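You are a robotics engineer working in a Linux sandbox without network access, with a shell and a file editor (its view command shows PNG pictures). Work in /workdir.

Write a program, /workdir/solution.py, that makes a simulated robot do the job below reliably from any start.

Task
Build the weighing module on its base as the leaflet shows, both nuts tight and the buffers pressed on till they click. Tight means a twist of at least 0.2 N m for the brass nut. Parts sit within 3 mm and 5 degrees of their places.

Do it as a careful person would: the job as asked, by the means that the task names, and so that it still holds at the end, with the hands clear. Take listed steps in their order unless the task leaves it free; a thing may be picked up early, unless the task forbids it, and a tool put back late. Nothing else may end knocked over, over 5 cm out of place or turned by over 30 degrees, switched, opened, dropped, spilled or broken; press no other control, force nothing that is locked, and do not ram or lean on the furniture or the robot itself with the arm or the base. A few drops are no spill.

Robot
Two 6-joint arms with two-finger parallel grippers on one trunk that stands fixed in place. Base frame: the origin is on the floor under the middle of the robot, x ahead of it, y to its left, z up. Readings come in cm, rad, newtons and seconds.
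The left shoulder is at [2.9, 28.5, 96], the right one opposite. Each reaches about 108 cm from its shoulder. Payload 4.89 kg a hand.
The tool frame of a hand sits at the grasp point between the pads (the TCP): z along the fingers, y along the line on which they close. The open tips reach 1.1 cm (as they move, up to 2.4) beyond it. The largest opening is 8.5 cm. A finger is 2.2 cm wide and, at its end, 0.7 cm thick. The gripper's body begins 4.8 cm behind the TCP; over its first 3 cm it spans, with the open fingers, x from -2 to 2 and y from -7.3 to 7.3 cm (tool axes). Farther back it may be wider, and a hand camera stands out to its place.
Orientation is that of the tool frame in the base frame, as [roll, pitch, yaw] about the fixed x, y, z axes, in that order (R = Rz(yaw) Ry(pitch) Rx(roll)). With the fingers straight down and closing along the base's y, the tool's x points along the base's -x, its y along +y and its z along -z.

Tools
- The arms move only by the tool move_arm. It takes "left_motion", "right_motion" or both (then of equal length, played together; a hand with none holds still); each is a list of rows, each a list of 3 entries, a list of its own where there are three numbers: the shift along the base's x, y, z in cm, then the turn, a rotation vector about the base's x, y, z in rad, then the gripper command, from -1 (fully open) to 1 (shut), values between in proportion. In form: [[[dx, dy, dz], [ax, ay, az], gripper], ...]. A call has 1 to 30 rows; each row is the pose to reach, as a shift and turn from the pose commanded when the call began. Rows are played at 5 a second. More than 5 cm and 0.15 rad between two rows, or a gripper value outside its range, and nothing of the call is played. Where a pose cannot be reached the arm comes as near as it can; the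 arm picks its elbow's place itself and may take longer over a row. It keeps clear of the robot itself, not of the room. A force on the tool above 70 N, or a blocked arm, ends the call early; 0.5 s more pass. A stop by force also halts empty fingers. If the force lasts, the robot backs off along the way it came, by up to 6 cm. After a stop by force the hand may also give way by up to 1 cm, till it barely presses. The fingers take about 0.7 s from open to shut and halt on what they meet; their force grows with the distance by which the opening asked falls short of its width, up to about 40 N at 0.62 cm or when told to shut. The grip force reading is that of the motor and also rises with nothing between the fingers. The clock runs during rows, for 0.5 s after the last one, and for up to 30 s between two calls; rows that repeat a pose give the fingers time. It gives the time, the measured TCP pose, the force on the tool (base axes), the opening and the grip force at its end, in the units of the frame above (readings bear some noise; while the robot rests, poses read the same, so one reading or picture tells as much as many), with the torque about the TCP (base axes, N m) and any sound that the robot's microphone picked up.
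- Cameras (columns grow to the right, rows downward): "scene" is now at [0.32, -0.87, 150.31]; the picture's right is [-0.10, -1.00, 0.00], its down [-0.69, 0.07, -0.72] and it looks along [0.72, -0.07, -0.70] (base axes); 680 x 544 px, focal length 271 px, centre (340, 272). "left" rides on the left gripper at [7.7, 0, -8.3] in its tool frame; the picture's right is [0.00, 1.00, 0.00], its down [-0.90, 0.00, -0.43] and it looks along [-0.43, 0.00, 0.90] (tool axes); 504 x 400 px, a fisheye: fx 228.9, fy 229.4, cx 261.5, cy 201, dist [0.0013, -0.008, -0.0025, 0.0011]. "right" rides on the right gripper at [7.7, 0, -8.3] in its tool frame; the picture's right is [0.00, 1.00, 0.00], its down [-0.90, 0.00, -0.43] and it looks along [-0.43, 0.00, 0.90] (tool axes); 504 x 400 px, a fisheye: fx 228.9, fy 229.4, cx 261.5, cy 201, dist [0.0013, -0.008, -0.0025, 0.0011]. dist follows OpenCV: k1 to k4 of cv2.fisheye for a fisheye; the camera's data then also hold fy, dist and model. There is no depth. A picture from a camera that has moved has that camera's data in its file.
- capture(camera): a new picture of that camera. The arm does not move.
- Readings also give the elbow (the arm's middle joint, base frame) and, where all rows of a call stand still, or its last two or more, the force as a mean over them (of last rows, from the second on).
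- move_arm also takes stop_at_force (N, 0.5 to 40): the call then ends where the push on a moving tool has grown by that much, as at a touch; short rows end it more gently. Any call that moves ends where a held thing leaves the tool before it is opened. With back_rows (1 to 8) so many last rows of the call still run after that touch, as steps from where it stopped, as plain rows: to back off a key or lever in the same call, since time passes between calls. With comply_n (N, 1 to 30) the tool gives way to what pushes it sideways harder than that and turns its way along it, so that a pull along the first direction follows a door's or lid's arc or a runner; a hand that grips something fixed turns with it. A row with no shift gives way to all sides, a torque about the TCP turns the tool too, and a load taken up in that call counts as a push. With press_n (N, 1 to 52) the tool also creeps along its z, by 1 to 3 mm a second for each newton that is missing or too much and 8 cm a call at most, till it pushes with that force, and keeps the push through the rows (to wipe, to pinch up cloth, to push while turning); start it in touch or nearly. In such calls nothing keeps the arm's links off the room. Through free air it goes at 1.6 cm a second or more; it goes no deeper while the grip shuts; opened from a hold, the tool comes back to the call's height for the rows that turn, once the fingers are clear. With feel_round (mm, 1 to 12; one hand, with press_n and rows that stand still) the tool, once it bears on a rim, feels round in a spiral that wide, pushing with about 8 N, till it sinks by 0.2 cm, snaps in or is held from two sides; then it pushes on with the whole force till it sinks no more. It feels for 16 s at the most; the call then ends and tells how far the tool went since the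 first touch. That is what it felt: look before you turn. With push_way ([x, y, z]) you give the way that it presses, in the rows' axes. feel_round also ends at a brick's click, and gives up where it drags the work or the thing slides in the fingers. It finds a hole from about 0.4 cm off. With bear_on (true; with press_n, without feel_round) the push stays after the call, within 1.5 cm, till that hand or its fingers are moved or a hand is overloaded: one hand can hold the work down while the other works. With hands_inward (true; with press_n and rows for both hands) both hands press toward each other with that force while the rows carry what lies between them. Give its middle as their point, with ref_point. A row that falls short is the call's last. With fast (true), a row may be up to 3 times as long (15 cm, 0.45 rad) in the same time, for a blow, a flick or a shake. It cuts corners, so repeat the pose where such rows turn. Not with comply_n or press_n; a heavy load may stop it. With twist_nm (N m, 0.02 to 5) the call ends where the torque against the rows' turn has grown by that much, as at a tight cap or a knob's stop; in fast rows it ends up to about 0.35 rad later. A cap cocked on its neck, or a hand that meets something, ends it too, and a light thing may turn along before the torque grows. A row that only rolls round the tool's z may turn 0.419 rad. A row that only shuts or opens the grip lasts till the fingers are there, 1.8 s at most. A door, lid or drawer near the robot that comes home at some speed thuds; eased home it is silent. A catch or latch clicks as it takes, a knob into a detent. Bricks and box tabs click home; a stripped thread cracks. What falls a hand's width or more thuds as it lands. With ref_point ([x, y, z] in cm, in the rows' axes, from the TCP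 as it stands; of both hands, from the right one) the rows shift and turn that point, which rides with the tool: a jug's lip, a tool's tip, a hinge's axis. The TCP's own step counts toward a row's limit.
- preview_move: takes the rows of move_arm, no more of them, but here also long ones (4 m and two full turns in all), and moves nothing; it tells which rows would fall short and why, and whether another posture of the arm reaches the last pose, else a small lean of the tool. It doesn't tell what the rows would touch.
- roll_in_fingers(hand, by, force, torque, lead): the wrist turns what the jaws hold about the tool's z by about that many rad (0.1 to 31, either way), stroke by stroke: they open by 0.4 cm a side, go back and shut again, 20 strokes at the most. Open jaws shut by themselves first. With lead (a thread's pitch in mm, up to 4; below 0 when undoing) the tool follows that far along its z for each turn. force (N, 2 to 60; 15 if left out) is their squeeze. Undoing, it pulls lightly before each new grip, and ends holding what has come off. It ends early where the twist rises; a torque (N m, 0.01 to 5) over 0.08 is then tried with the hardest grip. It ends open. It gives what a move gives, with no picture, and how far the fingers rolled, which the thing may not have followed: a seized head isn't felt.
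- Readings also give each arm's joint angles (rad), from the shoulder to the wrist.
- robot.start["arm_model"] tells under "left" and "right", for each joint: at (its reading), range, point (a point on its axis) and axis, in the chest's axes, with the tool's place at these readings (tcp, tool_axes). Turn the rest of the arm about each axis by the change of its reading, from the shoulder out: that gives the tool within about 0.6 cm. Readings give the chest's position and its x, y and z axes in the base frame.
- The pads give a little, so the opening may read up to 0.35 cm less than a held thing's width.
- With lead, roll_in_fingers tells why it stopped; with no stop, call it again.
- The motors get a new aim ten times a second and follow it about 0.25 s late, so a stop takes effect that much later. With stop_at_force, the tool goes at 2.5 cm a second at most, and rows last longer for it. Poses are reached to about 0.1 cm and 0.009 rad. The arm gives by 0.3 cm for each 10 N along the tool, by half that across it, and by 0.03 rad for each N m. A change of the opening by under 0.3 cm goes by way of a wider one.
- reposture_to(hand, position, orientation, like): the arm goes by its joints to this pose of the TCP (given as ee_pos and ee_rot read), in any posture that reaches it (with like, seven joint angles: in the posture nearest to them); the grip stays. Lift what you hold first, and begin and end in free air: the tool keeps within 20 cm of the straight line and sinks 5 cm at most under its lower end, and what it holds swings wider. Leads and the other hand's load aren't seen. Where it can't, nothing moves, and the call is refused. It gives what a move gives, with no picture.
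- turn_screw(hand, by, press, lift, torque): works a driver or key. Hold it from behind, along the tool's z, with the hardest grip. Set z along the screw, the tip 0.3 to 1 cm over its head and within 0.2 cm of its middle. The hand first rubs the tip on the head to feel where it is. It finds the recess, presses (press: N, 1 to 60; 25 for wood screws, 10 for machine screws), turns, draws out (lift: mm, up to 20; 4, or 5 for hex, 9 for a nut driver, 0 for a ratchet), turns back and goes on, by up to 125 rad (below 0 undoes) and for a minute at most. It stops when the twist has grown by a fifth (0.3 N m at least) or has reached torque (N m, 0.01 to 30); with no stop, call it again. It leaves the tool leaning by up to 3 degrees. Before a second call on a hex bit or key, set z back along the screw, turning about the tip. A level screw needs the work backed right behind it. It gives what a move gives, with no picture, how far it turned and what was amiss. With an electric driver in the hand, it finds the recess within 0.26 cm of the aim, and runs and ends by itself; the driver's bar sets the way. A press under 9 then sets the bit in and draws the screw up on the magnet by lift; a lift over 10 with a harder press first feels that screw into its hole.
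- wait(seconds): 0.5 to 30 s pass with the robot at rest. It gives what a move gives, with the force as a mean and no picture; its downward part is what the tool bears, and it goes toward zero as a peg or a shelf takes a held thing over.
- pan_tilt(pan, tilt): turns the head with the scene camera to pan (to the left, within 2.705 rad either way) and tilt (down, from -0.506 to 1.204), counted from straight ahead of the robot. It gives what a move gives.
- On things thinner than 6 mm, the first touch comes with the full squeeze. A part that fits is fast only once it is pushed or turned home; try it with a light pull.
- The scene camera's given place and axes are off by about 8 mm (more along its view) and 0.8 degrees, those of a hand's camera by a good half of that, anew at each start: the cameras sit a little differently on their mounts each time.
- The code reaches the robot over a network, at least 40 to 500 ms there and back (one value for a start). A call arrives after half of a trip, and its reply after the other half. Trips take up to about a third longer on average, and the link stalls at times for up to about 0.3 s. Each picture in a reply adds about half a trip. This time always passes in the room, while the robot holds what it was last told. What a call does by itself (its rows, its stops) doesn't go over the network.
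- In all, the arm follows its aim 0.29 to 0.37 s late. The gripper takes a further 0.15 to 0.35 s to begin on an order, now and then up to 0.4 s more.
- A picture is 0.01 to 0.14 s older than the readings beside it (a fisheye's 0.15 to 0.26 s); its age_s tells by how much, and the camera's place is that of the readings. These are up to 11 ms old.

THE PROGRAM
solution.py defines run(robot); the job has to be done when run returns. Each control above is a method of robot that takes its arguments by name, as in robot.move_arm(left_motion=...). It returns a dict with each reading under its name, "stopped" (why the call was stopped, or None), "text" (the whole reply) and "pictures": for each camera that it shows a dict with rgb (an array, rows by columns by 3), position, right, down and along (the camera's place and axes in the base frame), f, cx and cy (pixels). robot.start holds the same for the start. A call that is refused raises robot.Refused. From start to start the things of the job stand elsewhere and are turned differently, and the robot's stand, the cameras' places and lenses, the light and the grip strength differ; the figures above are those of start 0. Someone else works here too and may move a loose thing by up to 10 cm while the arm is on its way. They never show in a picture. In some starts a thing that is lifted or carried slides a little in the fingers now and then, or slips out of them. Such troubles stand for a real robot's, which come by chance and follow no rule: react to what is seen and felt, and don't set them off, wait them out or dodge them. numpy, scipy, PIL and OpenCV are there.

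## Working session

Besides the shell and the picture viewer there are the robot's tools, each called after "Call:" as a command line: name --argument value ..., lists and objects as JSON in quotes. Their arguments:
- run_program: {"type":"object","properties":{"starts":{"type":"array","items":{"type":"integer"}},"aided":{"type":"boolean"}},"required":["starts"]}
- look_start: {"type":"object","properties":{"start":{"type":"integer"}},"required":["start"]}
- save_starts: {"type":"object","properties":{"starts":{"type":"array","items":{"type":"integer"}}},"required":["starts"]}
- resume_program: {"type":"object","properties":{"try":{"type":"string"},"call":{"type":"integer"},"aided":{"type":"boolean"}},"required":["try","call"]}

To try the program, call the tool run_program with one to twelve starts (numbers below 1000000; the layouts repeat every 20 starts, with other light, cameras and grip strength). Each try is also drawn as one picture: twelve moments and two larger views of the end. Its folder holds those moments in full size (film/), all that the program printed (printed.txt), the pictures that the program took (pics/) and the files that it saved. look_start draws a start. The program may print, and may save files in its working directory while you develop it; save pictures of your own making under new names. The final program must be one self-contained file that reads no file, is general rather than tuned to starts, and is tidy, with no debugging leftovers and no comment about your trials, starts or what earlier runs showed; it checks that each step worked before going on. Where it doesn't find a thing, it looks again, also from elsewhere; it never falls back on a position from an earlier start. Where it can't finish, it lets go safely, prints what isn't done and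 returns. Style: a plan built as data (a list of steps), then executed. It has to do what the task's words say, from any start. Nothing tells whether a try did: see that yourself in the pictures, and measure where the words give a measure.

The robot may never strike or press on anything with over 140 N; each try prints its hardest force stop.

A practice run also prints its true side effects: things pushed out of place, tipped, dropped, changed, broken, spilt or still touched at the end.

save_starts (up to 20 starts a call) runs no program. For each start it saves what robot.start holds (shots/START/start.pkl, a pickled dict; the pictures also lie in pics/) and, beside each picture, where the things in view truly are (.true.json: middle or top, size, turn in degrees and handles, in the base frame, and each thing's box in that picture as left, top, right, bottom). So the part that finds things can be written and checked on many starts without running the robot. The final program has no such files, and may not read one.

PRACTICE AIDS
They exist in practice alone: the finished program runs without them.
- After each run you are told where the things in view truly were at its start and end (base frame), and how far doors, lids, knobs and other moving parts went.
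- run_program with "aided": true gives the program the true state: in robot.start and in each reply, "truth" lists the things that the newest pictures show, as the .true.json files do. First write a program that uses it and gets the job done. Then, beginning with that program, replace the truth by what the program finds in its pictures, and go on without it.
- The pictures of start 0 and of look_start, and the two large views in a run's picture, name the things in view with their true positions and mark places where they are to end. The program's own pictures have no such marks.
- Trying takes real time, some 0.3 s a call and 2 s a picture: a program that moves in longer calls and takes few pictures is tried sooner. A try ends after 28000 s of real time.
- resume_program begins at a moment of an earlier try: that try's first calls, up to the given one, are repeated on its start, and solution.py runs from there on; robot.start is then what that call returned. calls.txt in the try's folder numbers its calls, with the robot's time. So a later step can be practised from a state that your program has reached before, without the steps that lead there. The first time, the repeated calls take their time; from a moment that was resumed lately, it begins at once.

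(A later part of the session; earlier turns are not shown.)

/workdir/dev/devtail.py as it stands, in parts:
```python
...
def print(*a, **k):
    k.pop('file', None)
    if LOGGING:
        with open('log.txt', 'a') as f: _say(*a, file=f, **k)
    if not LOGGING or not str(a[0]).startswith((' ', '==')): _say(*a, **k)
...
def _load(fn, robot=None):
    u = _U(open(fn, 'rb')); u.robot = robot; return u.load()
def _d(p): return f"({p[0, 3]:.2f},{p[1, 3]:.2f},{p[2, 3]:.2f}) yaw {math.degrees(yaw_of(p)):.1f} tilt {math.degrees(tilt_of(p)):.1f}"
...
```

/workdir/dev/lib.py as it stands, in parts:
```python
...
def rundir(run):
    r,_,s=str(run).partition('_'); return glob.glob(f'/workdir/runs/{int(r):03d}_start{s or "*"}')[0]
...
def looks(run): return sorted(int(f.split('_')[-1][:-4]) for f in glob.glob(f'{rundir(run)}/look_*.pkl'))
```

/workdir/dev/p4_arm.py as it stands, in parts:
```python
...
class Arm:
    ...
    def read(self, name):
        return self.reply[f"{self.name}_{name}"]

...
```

```bash
cd /workdir/dev && cat devtail.py && cat e7.py && cat lib.py && cat build.py
```

```text
# ======================= development harness (not part of the final program)
import pickle, io, os, sys, time, traceback, json
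np.set_printoptions(precision=3, suppress=True, linewidth=200)
_say = print
def print(*a, **k):
    k.pop('file', None)
    if LOGGING:
        with open('log.txt', 'a') as f: _say(*a, file=f, **k)
    if not LOGGING or not str(a[0]).startswith((' ', '==')): _say(*a, **k)
LOGGING = CALL0 is not None
_kn = lambda k: k.name
_KINDS = {_kn(k): k for k in LOOSE_KINDS + (BASE,)}
class _Spy:
    def __init__(s, robot): s.r = robot; s.start = robot.start; s.Refused = robot.Refused; s.n = CALL0; s.pics = 0; s.truth = None; s.t0 = time.time()
    def __getattr__(s, name):
        f = getattr(s.r, name)
        def g(**kw):
            if s.n > 850: raise RuntimeError('call budget')
            r = f(**kw); s.n += 1
            h = kw.get('hand') or ('left' if 'left_motion' in kw else 'right')
            if name == 'capture': s.pics += 1; s.truth = r.get('truth')
            elif h + '_ee_pos' in r and VERBOSE:
                o = {k: v for k, v in kw.items() if 'motion' not in k}
                print(f"  [{s.n}] t={r['time']} {name} {h[0]} n={len(kw.get(h + '_motion', []))} {o or ''} p={r[h + '_ee_pos']} r={r[h + '_ee_rot']} F={r.get(h + '_mean force') or r[h + '_ft_force']} M={r[h + '_moment']} w={r[h + '_grip_width']} g={r[h + '_gripper_force']}", r['stopped'] or '',
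                      {k: v for k, v in r.items() if not k.startswith(('left', 'right', 'chest', 'head')) and k not in ('time', 'text', 'stopped', 'pictures', 'truth')} or '')
                if name != 'move_arm' or set(o) - {'stop_at_force'} or r['stopped'] or 'sound' in r['text'].lower(): print('     TEXT', ' | '.join(l for l in r['text'].split('\n') if not l.startswith(('left', 'right', 'chest', 'head', 'time'))))
            return r
        return g
class _P(pickle.Pickler):
    def persistent_id(s, o):
        if isinstance(o, Kind): return 'K' + _kn(o)
        if isinstance(o, _Spy): return 'R'
        if isinstance(o, type) and o.__name__ in ('Job', 'Arm', 'Bench', 'Part', 'Camera', 'Grasp', 'Step'): return 'C' + o.__name__
class _U(pickle.Unpickler):
    robot = None
    def persistent_load(s, p): return _KINDS[p[1:].rstrip('-1')] if p[0] == 'K' else s.robot if p == 'R' else globals()[p[1:]]
def _save(o, fn):
    with open(fn, 'wb') as f: _P(f).dump(o)
Bench.in_vain = []
def _load(fn, robot=None):
    u = _U(open(fn, 'rb')); u.robot = robot; return u.load()
def _d(p): return f"({p[0, 3]:.2f},{p[1, 3]:.2f},{p[2, 3]:.2f}) yaw {math.degrees(yaw_of(p)):.1f} tilt {math.degrees(tilt_of(p)):.1f}"
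def _strip(job):
    for a in (job.left, job.right): a.reply = {k: v for k, v in a.reply.items() if k != 'pictures'}
def _wrap(cls, name, before=None, after=None):
    if not hasattr(cls, name): return
    f = getattr(cls, name)
    def g(s, *a, **k):
        c = before(s, *a) if before else None
        try: r = f(s, *a, **k)
        except Trouble as e:
            if not getattr(e, 'shown', 0): print(f'!! Trouble in {name} at call {s.robot.n}: {e}'); e.shown = 1
            raise
        if after: after(s, r, c, *a)
        return r
    setattr(cls, name, g)
def _ck(s, label):
    _strip(s); _save(s, f'ck_{s.robot.n}.pkl'); print(f'== {label} (checkpoint {s.robot.n})')
def _after_look(s, v, c, arm):
    _strip(s); pic = dict(v.lens); pic['rgb'] = cv2.imencode('.png', np.ascontiguousarray(pic['rgb']))[1]
    s.truth = s.robot.truth; _save((pic, arm.name, s, sys._getframe(2).f_code.co_name), f'look_{s.robot.n}.pkl')
    if VERBOSE: print(f'  [{s.robot.n}] look {arm.name} for {sys._getframe(2).f_code.co_name}')
    if s.robot.truth:
        T = s.robot.truth; T = T['things'] if isinstance(T, dict) else T
        near = [t for t in T if 'centre' in t and (distance(t['centre'], arm.aim[:3, 3]) < 9 or t.get('tilt', 0) > 3) and t['name'] == getattr(s, 'now', '') and 'centre' in t]
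        print('  truth', '; '.join(f"{t['name']} {t['centre']} yaw {t.get('yaw')} tilt {t.get('tilt')}" for t in near))
def _truth(s, kind):
    T = s.robot.truth or []; T = T['things'] if isinstance(T, dict) else T
    return 'TRUTH ' + '; '.join(f"{t.get('centre')} yaw {t.get('yaw')} tilt {t.get('tilt')}" for t in T if t['name'] == kind.name)
def _stock(s, *a):
    print('  loose:', '; '.join(f'{_kn(p.kind).split()[-1]} ({p.centre[0]:.1f},{p.centre[1]:.1f}) {math.degrees(yaw_of(p.pose)):.0f} s{p.score:.2f}' + (f' tilt {math.degrees(tilt_of(p.pose)):.0f}' if tilt_of(p.pose) > .1 else '') for p in s.bench.loose))
_wrap(Job, 'look', None, _after_look)
_wrap(Job, 'fit_part', lambda s, st: (setattr(s, 'now', st.kind.name), _ck(s, st.name)))
_wrap(Job, 'line_up', lambda s, st: _ck(s, 'line_up ' + st.name), lambda s, r, c, st: None)
_wrap(Job, 'take_stock', None, _stock)
_wrap(Job, 'calibrate', None, lambda s, r, c, V, *a: print('  calibrated', V[0].camera.correction[:3, 3], turn_between(np.eye(4), V[0].camera.correction), 'base', _d(s.bench.built['base'].pose), 'mount', V[0].camera.mount[:3, 3], 'agree', [round(agreement(v, BASE, s.bench.built['base'].pose, s.bench.loose)[0], 2) for v in V]))
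_wrap(Job, 'choose', None, lambda s, r, c, *a: print('  choose', r[0].name, 'direct' if r[2] else 'MOVE', _kn(r[1].part.kind), _d(r[1].part.pose), f'cost {r[1].cost:.2f} lean {math.acos(min(1, -r[1].tool[2, 2])):.2f} w {r[1].width} open {r[1].opening:.1f}') if r else print('  choose None'))
_wrap(Job, 'drag', lambda s, p: p.centre, lambda s, r, c, p: print('  dragged', p.kind.name, c.round(1), '->', p.centre.round(1)))
_wrap(Job, 'sight', None, lambda s, r, c, arm, p: print('  sight', r, _d(p.pose)))
_wrap(Job, 'pick', None, lambda s, r, c, arm, g: print('  pick', r, arm.opening))
_wrap(Job, 'measure_hold', lambda s, arm: arm.held.pose.copy(), lambda s, r, c, arm: print('  hold moved', (arm.held.pose[:3, 3] - c[:3, 3]), turn_between(c, arm.held.pose), 'agree %.2f %.2f' % agreement(r, arm.held.kind, r.tool @ arm.held.pose), 'centre', Part(arm.held.kind, r.tool @ arm.held.pose).centre.round(2)))
_wrap(Job, 'lower', None, lambda s, r, c, st, home, f: print('  lower gap %.2f' % (s.right.pose[2, 3] - home[2, 3])))
for _n in ('slip', 'lay', 'click', 'screw'): _wrap(Job, _n, None, lambda s, r, c, st, home: print('  fitted, off home', s.right.pose[:3, 3] - home[:3, 3], turn_between(home, s.right.pose)))
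_wrap(Job, 'track_base', lambda s, *a: s.bench.built['base'].pose.copy(), lambda s, r, c, *a: print('  base moved', _d(inverse(c) @ s.bench.built['base'].pose)) if norm((c - s.bench.built['base'].pose)[:3, 3]) > 0.05 else None)
_wrap(Job, 'search', lambda s, k: print('  SEARCH', k.name), _stock)
_wrap(Job, 'study', None, lambda s, r, c, k, spot: print('  study', k.name, np.round(spot[:2], 1), r, *((lambda p: ('centre', p.centre.round(2), _d(p.pose), 'up', p.pose[2, :3].round(2), 's%.2f' % p.score, 'fallen' if p.fallen else 'stands'))(s.bench.loose[-1]) if r else ()), _truth(s, k)))
_wrap(Job, 'put_down', None, lambda s, r, c, arm, st: print('  put down; astray', [_d(p.pose) for p in s.bench.astray]))
_wrap(Job, 'inspect', None, lambda s, r, c, st, *a: print('  inspect', st.name, 'err', _d(r), 'score %.2f' % s.bench.built[st.name].score, 'in base frame', _d(inverse(s.bench.built['base'].pose) @ s.bench.built[st.name].pose), 'world', _d(s.bench.built[st.name].pose)) if st.name in s.bench.built else None)
for _n in ('travel', 'pick', 'fetch', 'put_down', 'find_base'): _wrap(Job, _n)
_real_run = run
def run(robot):
    spy = _Spy(robot)
    try:
        if RESUME:
            job = _load(RESUME, spy)
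            for a in (job.left, job.right):
                if a.name + '_ee_pos' in robot.start: a.reply = robot.start
            experiment(job)
        elif 'experiment' in globals():
            experiment(Job(spy))
        else:
            _real_run(spy)
    except Exception:
        print(traceback.format_exc(limit=-3))
    print('calls', spy.n, 'pictures', spy.pics, 'cpu', round(time.process_time()), 'real', round(time.time() - spy.t0))
def with_drops(job, steps, drops, seed):
    """drops: step name -> number of forced drops"""
    rng, travel = np.random.default_rng(seed), Job.travel
    def dropping(s, arm, goal):
        if arm.held and arm.gripping and drops.get(s.step_name, 0) > 0 and sys._getframe(1).f_code.co_name == 'line_up':
            drops[s.step_name] -= 1
            way = way_to(s.bench, arm, goal)
            k = max(1, int(len(way) * rng.uniform(0.55, 0.95)))
            lean = rng.normal(size=2) * 0.2
            arm.move(*way[:k], arm.within_reach(shifted(way[k - 1], dz=1.5) @ frame(turn=(*lean, 0))), step=3.0)
            print('  FORCED DROP', arm.held.kind.name, _d(arm.aim @ arm.held.pose), 'in base', apply(inverse(s.bench.built['base'].pose), (arm.aim @ arm.held.pose)[:3, 3]).round(1))
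            arm.work_fingers(FULL_OPENING); arm.move(shifted(arm.aim, dz=4)); arm.work_fingers(0)
            raise Trouble('forced drop')
        return travel(s, arm, goal)
    Job.travel = dropping
    undone = list(steps)
    try:
        if job.attempt('prepare', job.prepare, 3):
            while undone:
                job.step_name = undone[0].name
                if not job.attempt(undone[0].name, lambda: job.fit_part(undone[0]), TRIES + 1): break
                undone.pop(0)
    finally:
        job.finish()
        print('Not done:', [s.name for s in undone])
def experiment(job):
    seed = int(abs(job.robot.start['right_ee_pos'][0] * 100 + job.robot.start['left_ee_pos'][1] * 1000))
    drops = [{'lower spacer': 1, 'upper nut': 1, 'buffer 2': 1}, {'load cell': 1, 'buffer 1': 1, 'pan': 1},
             {'upper spacer': 1, 'carrier': 1, 'buffer 4': 1}, {'carrier': 1, 'buffer 3': 1, 'pan': 1}][seed % 4]
    print('drops', drops)
    with_drops(job, PLAN, drops, seed)
import glob,pickle,json,time,sys
for _f in sorted(glob.glob('/workdir/dev/p[0-9]_*.py')): exec(compile(open(_f).read(),_f,'exec'))
np.set_printoptions(precision=3,suppress=True,linewidth=170)
BP=grid_points(62,104,-60,24,74,1.0).reshape(-1,3)
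def tool_of(r,h): return frame(r[h+'_ee_pos'],Rotation.from_euler('xyz',r[h+'_ee_rot']).as_rotvec())
def draw(view,parts,z=2,crop=True,pad=10):
    im=cv2.resize(np.clip(view.image*[130,150,140],0,255).astype(np.uint8)[:,:,::-1],None,fx=z,fy=z,interpolation=cv2.INTER_CUBIC); U=[]
    for p in parts:
        e=expected_edges(view,p.kind.shape,p.pose,()); U.append(e.pixels)
        for u in e.pixels: cv2.circle(im,(int((u[0]+.5)*z),int((u[1]+.5)*z)),1 if z>2 else 0,(0,255,255),-1)
    if crop and U and len(np.vstack(U)):
        U=np.vstack(U); lo=np.maximum(U.min(0)-pad,0)*z; hi=(U.max(0)+pad)*z; im=im[int(lo[1]):int(hi[1]),int(lo[0]):int(hi[0])]
    return im[::-1,::-1]
def sheet(ims,cols,fn='/workdir/v/z.png'):
    h=max(i.shape[0] for i in ims); w=max(i.shape[1] for i in ims)
    out=np.zeros((h*((len(ims)+cols-1)//cols),w*cols,3),np.uint8)
    for k,i in enumerate(ims): out[k//cols*h:k//cols*h+i.shape[0],k%cols*w:k%cols*w+i.shape[1]]=i if i.ndim==3 else i[...,None]
    cv2.imwrite(fn,out)
VERBOSE=False;RESUME=None;CALL0=None
_t=open('/workdir/dev/devtail.py').read(); exec(_t[:_t.index("_wrap(Job, 'look'")])
def rundir(run):
    r,_,s=str(run).partition('_'); return glob.glob(f'/workdir/runs/{int(r):03d}_start{s or "*"}')[0]
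def load_look(run,n):
    fn=f'{rundir(run)}/look_{n}.pkl'
    pic,name,job,why=_load(fn); pic['rgb']=cv2.imdecode(pic['rgb'],1); arm=getattr(job,name)
    return View(pic,arm.camera,arm.opening,job.bench.points()),job,arm,why
def looks(run): return sorted(int(f.split('_')[-1][:-4]) for f in glob.glob(f'{rundir(run)}/look_*.pkl'))
import sys,glob,re
# build.py final | dev [exp.py] [checkpoint] [-q]
src=''.join(open(f).read() for f in sorted(glob.glob('/workdir/dev/p[0-9]_*.py')))
a=[x for x in sys.argv[1:] if x!='-q']
if a[0]=='dev':
    ck=a[2] if len(a)>2 else None
    src+=f"\nVERBOSE={'-q' not in sys.argv}\nRESUME={ck!r}\nCALL0={int(re.search(r'ck_(\d+)',ck).group(1)) if ck else 0}\n"+open('/workdir/dev/devtail.py').read()
    if len(a)>1 and a[1]!='-': src+=open(a[1]).read()
compile(src,'solution.py','exec')
open('/workdir/solution.py','w').write(src)
print(len(src.splitlines()),'lines')
```

```bash
cd /workdir/dev && cat > t40.py <<'E'
exec(open("lib.py").read())
run=sys.argv[1]
for n in looks(run):
    if not int(sys.argv[2])<=n<=int(sys.argv[3]): continue
    pic,name,job,why=_load(f'{rundir(run)}/look_{n}.pkl')
    T=job.truth; T=T['things'] if isinstance(T,dict) else T
    out=[]
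    for t in T or []:
        if t['name'] in sys.argv[4:] or any(a in t['name'] for a in sys.argv[4:]): out.append(f"{t['name'][:8]} {t.get('centre') or t.get('top')} y{t.get('yaw')} t{t.get('tilt')}")
    b=job.bench.built.get('base')
    print(n,why,'; '.join(out),'| model',_d(b.pose) if b else '')
E
python t40.py 21_52 130 420 base cell | cut -c1-220 | awk 'NR<40'; python - <<'E'
exec(open("/workdir/dev/lib.py").read())
pic,name,job,why=_load(f'{rundir("21_52")}/look_229.pkl')
print(job.truth)
E
```

```text
133 inspect load cel [74.3, 18.1, 76.5] y142.0 t0; module b [90.2, -11.0, 76.7] y-90.0 t0 | model (90.20,-10.97,74.01) yaw -90.4 tilt 0.0
135 look_from load cel [74.3, 18.1, 76.5] y142.0 t0; module b [90.2, -11.0, 76.7] y-90.0 t0 | model (90.20,-10.97,74.01) yaw -90.4 tilt 0.0
138 sight load cel [74.3, 18.1, 76.5] y142.0 t0; module b [90.2, -11.0, 76.7] y-90.0 t0 | model (90.20,-10.97,74.01) yaw -90.4 tilt 0.0
141 sight load cel [74.3, 18.1, 76.5] y142.0 t0; module b [90.2, -11.0, 76.7] y-90.0 t0 | model (90.20,-10.97,74.01) yaw -90.4 tilt 0.0
145 measure_hold load cel [90.2, -9.0, 84.0] y-90.0 t0; module b [90.2, -11.0, 76.7] y-90.0 t0 | model (90.20,-10.97,74.01) yaw -90.4 tilt 0.0
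147 measure_hold load cel [90.3, -9.0, 82.8] y-90.0 t1; module b [90.2, -11.0, 76.7] y-90.0 t0 | model (90.19,-10.97,74.01) yaw -90.4 tilt 0.0
156 inspect load cel [90.2, -9.1, 78.9] y-90.0 t0; module b [90.2, -11.0, 76.7] y-90.0 t0 | model (90.19,-10.96,74.01) yaw -90.5 tilt 0.0
158 look_from load cel [90.2, -9.1, 78.9] y-90.0 t0; module b [90.2, -11.0, 76.7] y-90.0 t0 | model (90.19,-10.96,74.01) yaw -90.5 tilt 0.0
161 sight load cel [90.2, -9.1, 78.9] y-90.0 t0; module b [90.2, -11.0, 76.7] y-90.0 t0 | model (90.20,-10.97,74.01) yaw -90.4 tilt 0.0
164 sight load cel [90.2, -9.1, 78.9] y-90.0 t0; module b [90.2, -11.0, 76.7] y-90.0 t0 | model (90.20,-10.97,74.01) yaw -90.4 tilt 0.0
169 measure_hold load cel [90.2, -9.1, 78.9] y-90.0 t0; module b [90.2, -11.0, 76.7] y-90.0 t0 | model (90.20,-10.97,74.01) yaw -90.4 tilt 0.0
171 measure_hold load cel [90.2, -9.1, 78.9] y-90.0 t0; module b [90.2, -11.0, 76.7] y-90.0 t0 | model (90.16,-10.95,74.01) yaw -90.4 tilt 0.0
227 inspect load cel [89.8, -9.0, 78.9] y-93.0 t0; module b [90.1, -11.0, 76.7] y-89.0 t0 | model (90.14,-10.95,74.01) yaw -90.3 tilt 0.0
229 look_from load cel [89.8, -9.0, 78.9] y-93.0 t0; module b [90.1, -11.0, 76.7] y-89.0 t0 | model (90.14,-10.95,74.01) yaw -90.3 tilt 0.0
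232 sight load cel [89.8, -9.0, 78.9] y-93.0 t0; module b [90.1, -11.0, 76.7] y-89.0 t0 | model (90.12,-10.96,74.01) yaw -90.2 tilt 0.0
235 sight load cel [89.8, -9.0, 78.9] y-93.0 t0; module b [90.1, -11.0, 76.7] y-89.0 t0 | model (90.12,-10.96,74.01) yaw -90.2 tilt 0.0
238 sight load cel [89.8, -9.0, 78.9] y-93.0 t0; module b [90.1, -11.0, 76.7] y-89.0 t0 | model (90.12,-10.96,74.01) yaw -90.2 tilt 0.0
242 measure_hold load cel [89.8, -9.0, 78.9] y-93.0 t0; module b [90.1, -11.0, 76.7] y-89.0 t0 | model (90.12,-10.96,74.01) yaw -90.2 tilt 0.0
244 measure_hold load cel [89.8, -9.0, 78.9] y-93.0 t0; module b [90.1, -11.0, 76.7] y-89.0 t0 | model (90.13,-10.96,74.01) yaw -90.1 tilt 0.0
254 inspect load cel [89.8, -9.0, 78.9] y-93.0 t0; module b [90.1, -11.0, 76.7] y-89.0 t0 | model (90.14,-10.96,74.01) yaw -90.0 tilt 0.0
256 look_from load cel [89.8, -9.0, 78.9] y-93.0 t0; module b [90.1, -11.0, 76.7] y-89.0 t0 | model (90.14,-10.96,74.01) yaw -90.0 tilt 0.0
259 sight load cel [89.8, -9.0, 78.9] y-93.0 t0; module b [90.1, -11.0, 76.7] y-89.0 t0 | model (90.14,-10.96,74.01) yaw -89.9 tilt 0.0
262 sight load cel [89.8, -9.0, 78.9] y-93.0 t0; module b [90.1, -11.0, 76.7] y-89.0 t0 | model (90.14,-10.96,74.01) yaw -89.9 tilt 0.0
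266 measure_hold load cel [89.8, -9.0, 78.9] y-93.0 t0; module b [90.1, -11.0, 76.7] y-89.0 t0 | model (90.14,-10.96,74.01) yaw -89.9 tilt 0.0
272 sight load cel [89.8, -9.0, 78.9] y-93.0 t0; module b [90.1, -11.0, 76.7] y-89.0 t0 | model (90.14,-10.96,74.01) yaw -89.9 tilt 0.0
275 sight load cel [89.8, -9.0, 78.9] y-93.0 t0; module b [90.1, -11.0, 76.7] y-89.0 t0 | model (90.14,-10.96,74.01) yaw -89.9 tilt 0.0
278 sight load cel [89.8, -9.0, 78.9] y-93.0 t0; module b [90.1, -11.0, 76.7] y-89.0 t0 | model (90.14,-10.96,74.01) yaw -89.9 tilt 0.0
282 measure_hold load cel [89.8, -9.0, 78.9] y-93.0 t0; module b [90.1, -11.0, 76.7] y-89.0 t0 | model (90.14,-10.96,74.01) yaw -89.9 tilt 0.0
284 measure_hold load cel [89.8, -9.0, 78.9] y-93.0 t0; module b [90.1, -11.0, 76.7] y-89.0 t0 | model (90.14,-10.95,74.01) yaw -89.9 tilt 0.0
294 inspect load cel [89.8, -9.0, 78.9] y-92.0 t0; module b [90.1, -11.0, 76.7] y-89.0 t0 | model (90.13,-10.95,74.01) yaw -89.8 tilt 0.0
296 look_from load cel [89.8, -9.0, 78.9] y-92.0 t0; module b [90.1, -11.0, 76.7] y-89.0 t0 | model (90.13,-10.95,74.01) yaw -89.8 tilt 0.0
299 sight load cel [89.8, -9.0, 78.9] y-92.0 t0; module b [90.1, -11.0, 76.7] y-89.0 t0 | model (90.14,-10.96,74.01) yaw -89.8 tilt 0.0
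302 sight load cel [89.8, -9.0, 78.9] y-92.0 t0; module b [90.1, -11.0, 76.7] y-89.0 t0 | model (90.14,-10.96,74.01) yaw -89.8 tilt 0.0
306 measure_hold load cel [89.8, -9.0, 78.9] y-92.0 t0; module b [90.1, -11.0, 76.7] y-89.0 t0 | model (90.14,-10.96,74.01) yaw -89.8 tilt 0.0
312 sight load cel [89.8, -9.0, 78.9] y-92.0 t0; module b [90.1, -11.0, 76.7] y-89.0 t0 | model (90.14,-10.96,74.01) yaw -89.8 tilt 0.0
315 sight load cel [89.8, -9.0, 78.9] y-92.0 t0; module b [90.1, -11.0, 76.7] y-89.0 t0 | model (90.14,-10.96,74.01) yaw -89.8 tilt 0.0
318 sight load cel [89.8, -9.0, 78.9] y-92.0 t0; module b [90.1, -11.0, 76.7] y-89.0 t0 | model (90.14,-10.96,74.01) yaw -89.8 tilt 0.0
322 measure_hold load cel [89.8, -9.0, 78.9] y-92.0 t0; module b [90.1, -11.0, 76.7] y-89.0 t0 | model (90.14,-10.96,74.01) yaw -89.8 tilt 0.0
324 measure_hold load cel [89.8, -9.0, 78.9] y-92.0 t0; module b [90.1, -11.0, 76.7] y-89.0 t0 | model (90.14,-10.97,74.01) yaw -89.8 tilt 0.0
[{'name': 'spacer block', 'centre': [80.0, -8.6, 74.5], 'size': [4.4, 3.0, 1.0], 'yaw': 142.0, 'tilt': 0, 'foot_top_z': [74.0, 75.0]}, {'name': 'load cell', 'centre': [89.8, -9.0, 78.9], 'size': [13.4, 3.0, 5.1], 'yaw': -93.0, 'tilt': 0, 'foot_top_z': [76.4, 81.5]}, {'name': 'spacer block', 'centre': [90.0, -4.9, 75.9], 'size': [4.4, 3.0, 1.0], 'yaw': 90.0, 'tilt': 0, 'foot_top_z': [75.4, 76.4]}, {'name': 'pan carrier', 'centre': [98.1, 17.9, 74.9], 'size': [11.6, 10.8, 1.9], 'yaw': 134.0, 'tilt': 0, 'foot_top_z': [74.0, 75.9]}, {'name': 'weighing pan', 'centre': [82.6, -45.4, 75.0], 'size': [14.0, 12.0, 2.0], 'yaw': -44.0, 'tilt': 0, 'foot_top_z': [74.0, 76.0]}, {'name': 'brass nut', 'centre': [73.4, -29.4, 74.8], 'size': [2.7, 2.7, 1.6], 'yaw': -118.0, 'tilt': 0, 'foot_top_z': [74.0, 75.6]}, {'name': 'brass nut', 'centre':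 [90.0, -3.8, 79.4], 'size': [2.7, 2.7, 1.6], 'yaw': -118.0, 'tilt': 0, 'foot_top_z': [78.6, 80.2]}, {'name': 'pan buffer', 'centre': [89.7, -24.8, 75.5], 'size': [1.8, 1.8, 3.1], 'yaw': -120.0, 'tilt': 0, 'foot_top_z': [74.0, 77.1]}, {'name': 'pan buffer', 'centre': [80.6, -18.1, 75.5], 'size': [1.8, 1.8, 3.1], 'yaw': -31.0, 'tilt': 0, 'foot_top_z': [74.0, 77.1]}, {'name': 'pan buffer', 'centre': [80.2, -30.5, 75.5], 'size': [1.8, 1.8, 3.1], 'yaw': -137.0, 'tilt': 0, 'foot_top_z': [74.0, 77.1]}, {'name': 'pan buffer', 'centre': [104.8, -26.0, 75.5], 'size': [1.8, 1.8, 3.1], 'yaw': 56.0, 'tilt': 0, 'foot_top_z': [74.0, 77.1]}, {'name': 'module base', 'centre': [90.1, -11.0, 76.7], 'size': [21.0, 13.0, 5.5], 'yaw': -89.0, 'tilt': 0, 'foot_top_z': [74.0, 79.5]}, {'name': 'leaflet', 'centre': [118.1, -11.0, 87.3], 'size': [42.0, 19.3, 26.5], 'yaw': -90.0, 'tilt': 0, 'foot_top_z': [74.0, 100.5]}]
```

```bash
cd /workdir/dev && for r in ../runs/019_* ../runs/021_*; do echo "== $r $(grep -m1 -o 'base (.\{12\}' $r/log.txt | tail -1)"; awk '/== line_up (lower|upper) nut/{on=1} on&&/roll_in_fingers/{match($0,/p=\[[^]]*\]/);p=substr($0,RSTART,RLENGTH);match($0,/r=\[[^]]*\]/);q=substr($0,RSTART,RLENGTH);match($0,/fingers rolled.: [0-9.]+, .strokes.: [0-9]+/);f=substr($0,RSTART+17,RLENGTH-17); gsub(/.strokes.: /,"",f); split(p,P,","); printf "%s(%s) ", P[3], f} on&&/fitted/{print $0; on=0}' $r/log.txt; done | cut -c1-250
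```

```text
== ../runs/019_start15 base (85.25,-11.02
 81.66](15.708, 6)  81.53](15.708, 6)  81.54](1.85, 3)   fitted, off home [0.066 0.048 0.186] [-0.016  0.014 -2.805]
 83.61](15.708, 6)  83.42](15.708, 6)  83.36](1.85, 3)   fitted, off home [-0.011  0.008  0.059] [ 0.018 -0.01  -2.919]
== ../runs/019_start16 base (85.12,-11.00
 81.65](15.708, 6)  81.43](15.708, 6)  81.26](5.899, 7)  81.22](0.14, 2)   fitted, off home [ 0.214  0.06  -0.143] [-0.003 -0.006 -1.12 ]
 83.66](15.708, 6)  83.54](15.708, 6)  83.45](7.278, 6)  83.46](9.39, 7)  83.4](2.566, 5)  83.38](2.583, 6)   fitted, off home [ 0.102 -0.009  0.062] [-0.034  0.012 -2.53 ]
== ../runs/019_start17 base (85.17,-11.03
 81.73](15.708, 6)  81.48](15.708, 6)  81.46](1.798, 3)   fitted, off home [0.021 0.104 0.153] [ 0.012 -0.003 -2.808]
 83.73](15.708, 6)  83.51](15.708, 6)  83.56](1.798, 3)   fitted, off home [0.008 0.004 0.156] [-0.013  0.011 -2.695]
== ../runs/019_start18 base (85.16,-11.04
 81.45](15.708, 6)  81.13](15.708, 6)  81.09](1.85, 3)   fitted, off home [ 0.015  0.043 -0.106] [-0.004 -0.007 -2.815]
 83.66](15.708, 6)  83.48](15.708, 6)  83.44](1.85, 3)   fitted, off home [0.056 0.071 0.16 ] [ 0.004 -0.002 -2.79 ]
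== ../runs/019_start19 base (85.16,-10.96
 81.63](15.708, 6)  81.45](15.708, 6)  81.43](1.798, 3)   fitted, off home [ 0.016 -0.038  0.133] [-0.004  0.001 -2.777]
 83.48](15.708, 6)  83.23](15.708, 6)  83.09](1.798, 3)   fitted, off home [-0.08  -0.003 -0.167] [-0.008 -0.002 -2.771]
== ../runs/019_start20 base (85.24,-11.03
 81.64](15.708, 6)  81.48](15.708, 6)  81.47](1.85, 3)   fitted, off home [-0.005  0.097  0.198] [-0.007 -0.003 -2.873]
 83.67](15.708, 6)  83.41](15.708, 6)  83.42](1.833, 3)   fitted, off home [-0.03   0.026  0.025] [ 0.    -0.001 -2.681]
== ../runs/019_start21 base (85.29,-11.05
 81.64](15.708, 6)  81.49](15.708, 6)  81.47](1.815, 3)   fitted, off home [0.023 0.122 0.141] [ 0.007 -0.009 -2.848]
 83.59](15.882, 6)  83.3](15.708, 6)  83.33](1.815, 3)   fitted, off home [ 0.16  -0.004  0.023] [-0.014  0.006 -2.738]
== ../runs/019_start22 base (85.13,-11.05
 81.61](15.708, 6)  81.37](15.708, 6)  81.35](6.877, 8)  81.36](4.049, 7)   fitted, off home [-0.047  0.043  0.068] [-0.007 -0.004  0.19 ]
 83.57](15.708, 6)  83.42](15.708, 6)  83.46](2.304, 3)   fitted, off home [-0.077 -0.004  0.162] [-0.016  0.002  2.958]
== ../runs/019_start23 base (85.25,-15.96
 81.74](15.882, 6)  81.49](15.708, 6)  81.46](1.396, 3)   fitted, off home [0.027 0.029 0.412] [ 0.012 -0.006  2.599]
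 83.36](15.708, 6)  83.17](15.708, 6)  83.1](2.234, 3)   fitted, off home [-0.054 -0.056 -0.129] [ 0.006 -0.01  -2.892]
== ../runs/019_start24 base (85.15,-10.98
 81.8](15.708, 6)  81.57](15.708, 6)  81.57](3.63, 4)  81.57](4.276, 7)   fitted, off home [0.086 0.067 0.154] [-0.012  0.001 -1.436]
 83.63](15.708, 6)  83.51](15.708, 6)  83.42](9.721, 8)   fitted, off home [0.033 0.032 0.062] [ 0.001 -0.005 -2.209]
== ../runs/019_start26 base (85.17,-15.98
 81.59](15.882, 6)  81.39](15.708, 6)  81.4](1.396, 3)   fitted, off home [0.057 0.053 0.168] [0.005 0.002 2.705]
 83.68](15.708, 6)  83.44](15.708, 6)  83.41](1.815, 3)   fitted, off home [-0.068  0.054  0.105] [ 0.004 -0.001 -2.647]
== ../runs/019_start27 base (85.19,-11.03
 81.65](15.708, 6)  81.41](15.708, 6)  81.38](1.815, 3)   fitted, off home [-0.05   0.136  0.054] [ 0.    -0.006 -2.81 ]
 83.49](15.708, 6)  83.33](15.708, 6)  83.31](1.396, 3)   fitted, off home [0.012 0.016 0.095] [-0.012  0.011  2.382]
== ../runs/021_start39 base (85.23,-10.95
 81.64](15.708, 6)  81.36](15.708, 6)  81.39](5.899, 7)   fitted, off home [ 0.011 -0.063  0.079] [-0.005  0.005 -0.648]
 83.4](15.708, 6)  83.17](15.708, 6)  83.1](1.815, 3)   fitted, off home [-0.126 -0.041 -0.182] [ 0.019 -0.011 -2.711]
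== ../runs/021_start40 base (85.18,-11.11
 81.56](15.708, 6)  81.27](15.708, 6)  81.14](1.85, 3)   fitted, off home [ 0.067  0.078 -0.138] [-0.016  0.002 -2.867]
 83.95](15.708, 6)  83.74](15.708, 6)  83.75](1.85, 3)   fitted, off home [0.053 0.023 0.08 ] [-0.028  0.024 -2.641]
== ../runs/021_start41 base (85.19,-10.93
 81.37](15.708, 6)  81.17](15.708, 6)  81.08](1.833, 3)   fitted, off home [ 0.003 -0.094 -0.148] [-0.022  0.011 -2.808]
 83.77](15.708, 6)  83.66](15.708, 6)  83.62](1.833, 3)   fitted, off home [-0.09  -0.003  0.297] [ 0.008 -0.009 -2.674]
== ../runs/021_start42 base (85.15,-10.95
 81.41](15.708, 6)  81.05](15.708, 6)  81.03](1.85, 3)   fitted, off home [-0.014 -0.002 -0.176] [ 0.004  0.004 -2.892]
 83.69](15.708, 6)  83.55](15.708, 6)  83.56](1.431, 3)   fitted, off home [-0.108 -0.019  0.18 ] [-0.011  0.017  2.665]
== ../runs/021_start43 base (85.17,-15.95
 81.78](15.708, 6)  81.63](15.708, 6)  81.65](1.833, 3)   fitted, off home [ 0.038 -0.075  0.164] [ 0.01  0.   -2.6 ]
 83.67](15.708, 6)  83.53](15.708, 6)  83.52](1.833, 3)   fitted, off home [-0.042  0.006  0.229] [-0.016  0.011 -2.684]
== ../runs/021_start44 base (85.15,-11.02
 81.64](15.708, 6)  81.45](15.708, 6)  81.45](1.833, 3)   fitted, off home [0.105 0.072 0.068] [ 0.018 -0.013 -2.741]
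 83.7](15.708, 6)  83.59](15.708, 6)  83.56](1.414, 3)   fitted, off home [0.055 0.029 0.14 ] [0.009 0.003 2.583]
== ../runs/021_start45 base (85.31,-11.02
 81.43](15.708, 6)  81.14](15.708, 6)  80.95](4.538, 8)   fitted, off home [-0.028  0.037 -0.322] [-0.003 -0.006 -0.737]
 83.58](15.708, 6)  83.35](15.708, 6)  83.07](4.677, 6)   fitted, off home [-0.091 -0.058 -0.295] [-0.013 -0.007 -0.657]
== ../runs/021_start46 base (85.18,-15.93
 81.59](15.882, 6)  81.3](15.708, 6)  81.08](2.548, 4)  81.0](0.541, 3)   fitted, off home [ 0.061  0.084 -0.287] [ 0.007 -0.    -1.97 ]
 83.58](15.708, 6)  83.3](15.708, 6)  83.3](1.78, 3)   fitted, off home [-0.103  0.026 -0.022] [ 0.012 -0.016 -2.632]
== ../runs/021_start47 base (85.20,-11.02
 81.56](15.708, 6)  81.4](15.708, 6)  81.28](11.414, 6)   fitted, off home [ 0.169 -0.084 -0.074] [0.    0.012 2.607]
 83.57](15.708, 6)  83.37](15.708, 6)  83.33](7.278, 6)   fitted, off home [ 0.1   -0.011  0.025] [-0.018  0.011 -2.924]
== ../runs/021_start48 base (85.21,-16.10
 81.69](15.882, 6)  81.47](15.708, 6)  81.4](1.798, 3)   fitted, off home [0.097 0.094 0.085] [ 0.005 -0.004 -2.699]
 83.45](15.708, 6)  83.13](15.708, 6)  83.09](1.798, 3)   fitted, off home [-0.053  0.151 -0.218] [ 0.007 -0.013 -2.593]
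== ../runs/021_start49 base (85.22,-10.97
 81.43](15.708, 6)  81.08](15.708, 6)  81.09](1.833, 3)   fitted, off home [ 0.061 -0.032 -0.098] [-0.033  0.011 -2.807]
 83.54](15.708, 6)  83.42](15.708, 6)  83.41](1.414, 3)   fitted, off home [ 0.04  -0.041  0.13 ] [ 0.018 -0.003  2.321]
== ../runs/021_start52 base (90.26,-10.94
 81.73](5.411, 9)  81.6](7.435, 8)  81.47](2.007, 5)  81.32](7.854, 8)  81.03](5.184, 9)  81.12](7.278, 8)  81.07](1.309, 4)   fitted, off home [-0.149 -0.062 -0.275] [ 0.014 -0.003 -0.993]
```

```bash
cd /workdir/dev && cat p1_geom.py | sed -n 1,110p
```

```text
import collections
import contextlib
import copy
import functools
import itertools
import math
from dataclasses import dataclass

import cv2
import numpy as np
from scipy import ndimage
from scipy.spatial.transform import Rotation

# ----------------------------------------------------------------------------
# Frames (4 x 4 matrices, lengths in cm)
# ----------------------------------------------------------------------------


def frame(shift=(0, 0, 0), turn=(0, 0, 0)):
    """A pose from a shift and a rotation vector."""
    pose = np.eye(4)
    pose[:3, :3] = cv2.Rodrigues(np.array(turn, float))[0]
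    pose[:3, 3] = shift
    return pose


def flat(x, y, z, yaw=0.0):
    return frame((x, y, z), (0, 0, yaw))


def inverse(pose):
    out = np.eye(4)
    out[:3, :3] = pose[:3, :3].T
    out[:3, 3] = -pose[:3, :3].T @ pose[:3, 3]
    return out


def apply(pose, points):
    return np.asarray(points, float) @ pose[:3, :3].T + pose[:3, 3]


def shifted(pose, dx=0.0, dy=0.0, dz=0.0):
    return frame((dx, dy, dz)) @ pose


def about(pivot, change, pose):
    """The pose after a change that is given in the pivot's frame."""
    return pivot @ change @ inverse(pivot) @ pose


def turn_between(a, b):
    return Rotation.from_matrix(b[:3, :3] @ a[:3, :3].T).as_rotvec()


def blend(a, b, share):
    """The pose that lies that share of the way from a to b."""
    pose = frame(turn=share * turn_between(a, b)) @ a
    pose[:3, 3] = a[:3, 3] + share * (b[:3, 3] - a[:3, 3])
    return pose


def yaw_of(pose):
    return math.atan2(pose[1, 0] - pose[0, 1], pose[0, 0] + pose[1, 1])


def tilt_of(pose):
    return math.acos(np.clip(pose[2, 2], -1, 1))


def wrap(angle, period=2 * math.pi):
    return (angle + period / 2) % period - period / 2


def norm(vector):
    return float(np.linalg.norm(vector))


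FINGERS_DOWN = frame(turn=(0, math.pi, 0))


def tool_pose(point, yaw=0.0, lean=0.0):
    """Fingers down at `point`, swung away from the hand's camera by `lean`."""
    return flat(*point, yaw) @ frame(turn=(0, -lean, 0)) @ FINGERS_DOWN


# ----------------------------------------------------------------------------
# Shapes: solids that hide things, and edges that show in a picture
# ----------------------------------------------------------------------------


def ring(count):
    angles = np.linspace(0, 2 * math.pi, count, endpoint=False)
    return np.c_[np.cos(angles), np.sin(angles), np.zeros(count)]


class Shape:
    STEP = 0.16

    def __init__(self):
        self.boxes, self.rounds = [], []
        self.points, self.tangents = np.zeros((0, 3)), np.zeros((0, 3))

    def _add(self, points, tangents):
        self.points = np.vstack([self.points, points])
        self.tangents = np.vstack([self.tangents, tangents])
        return self

    def line(self, a, b, step=STEP):
        a, b = np.array(a, float), np.array(b, float)
        length = norm(b - a)
```

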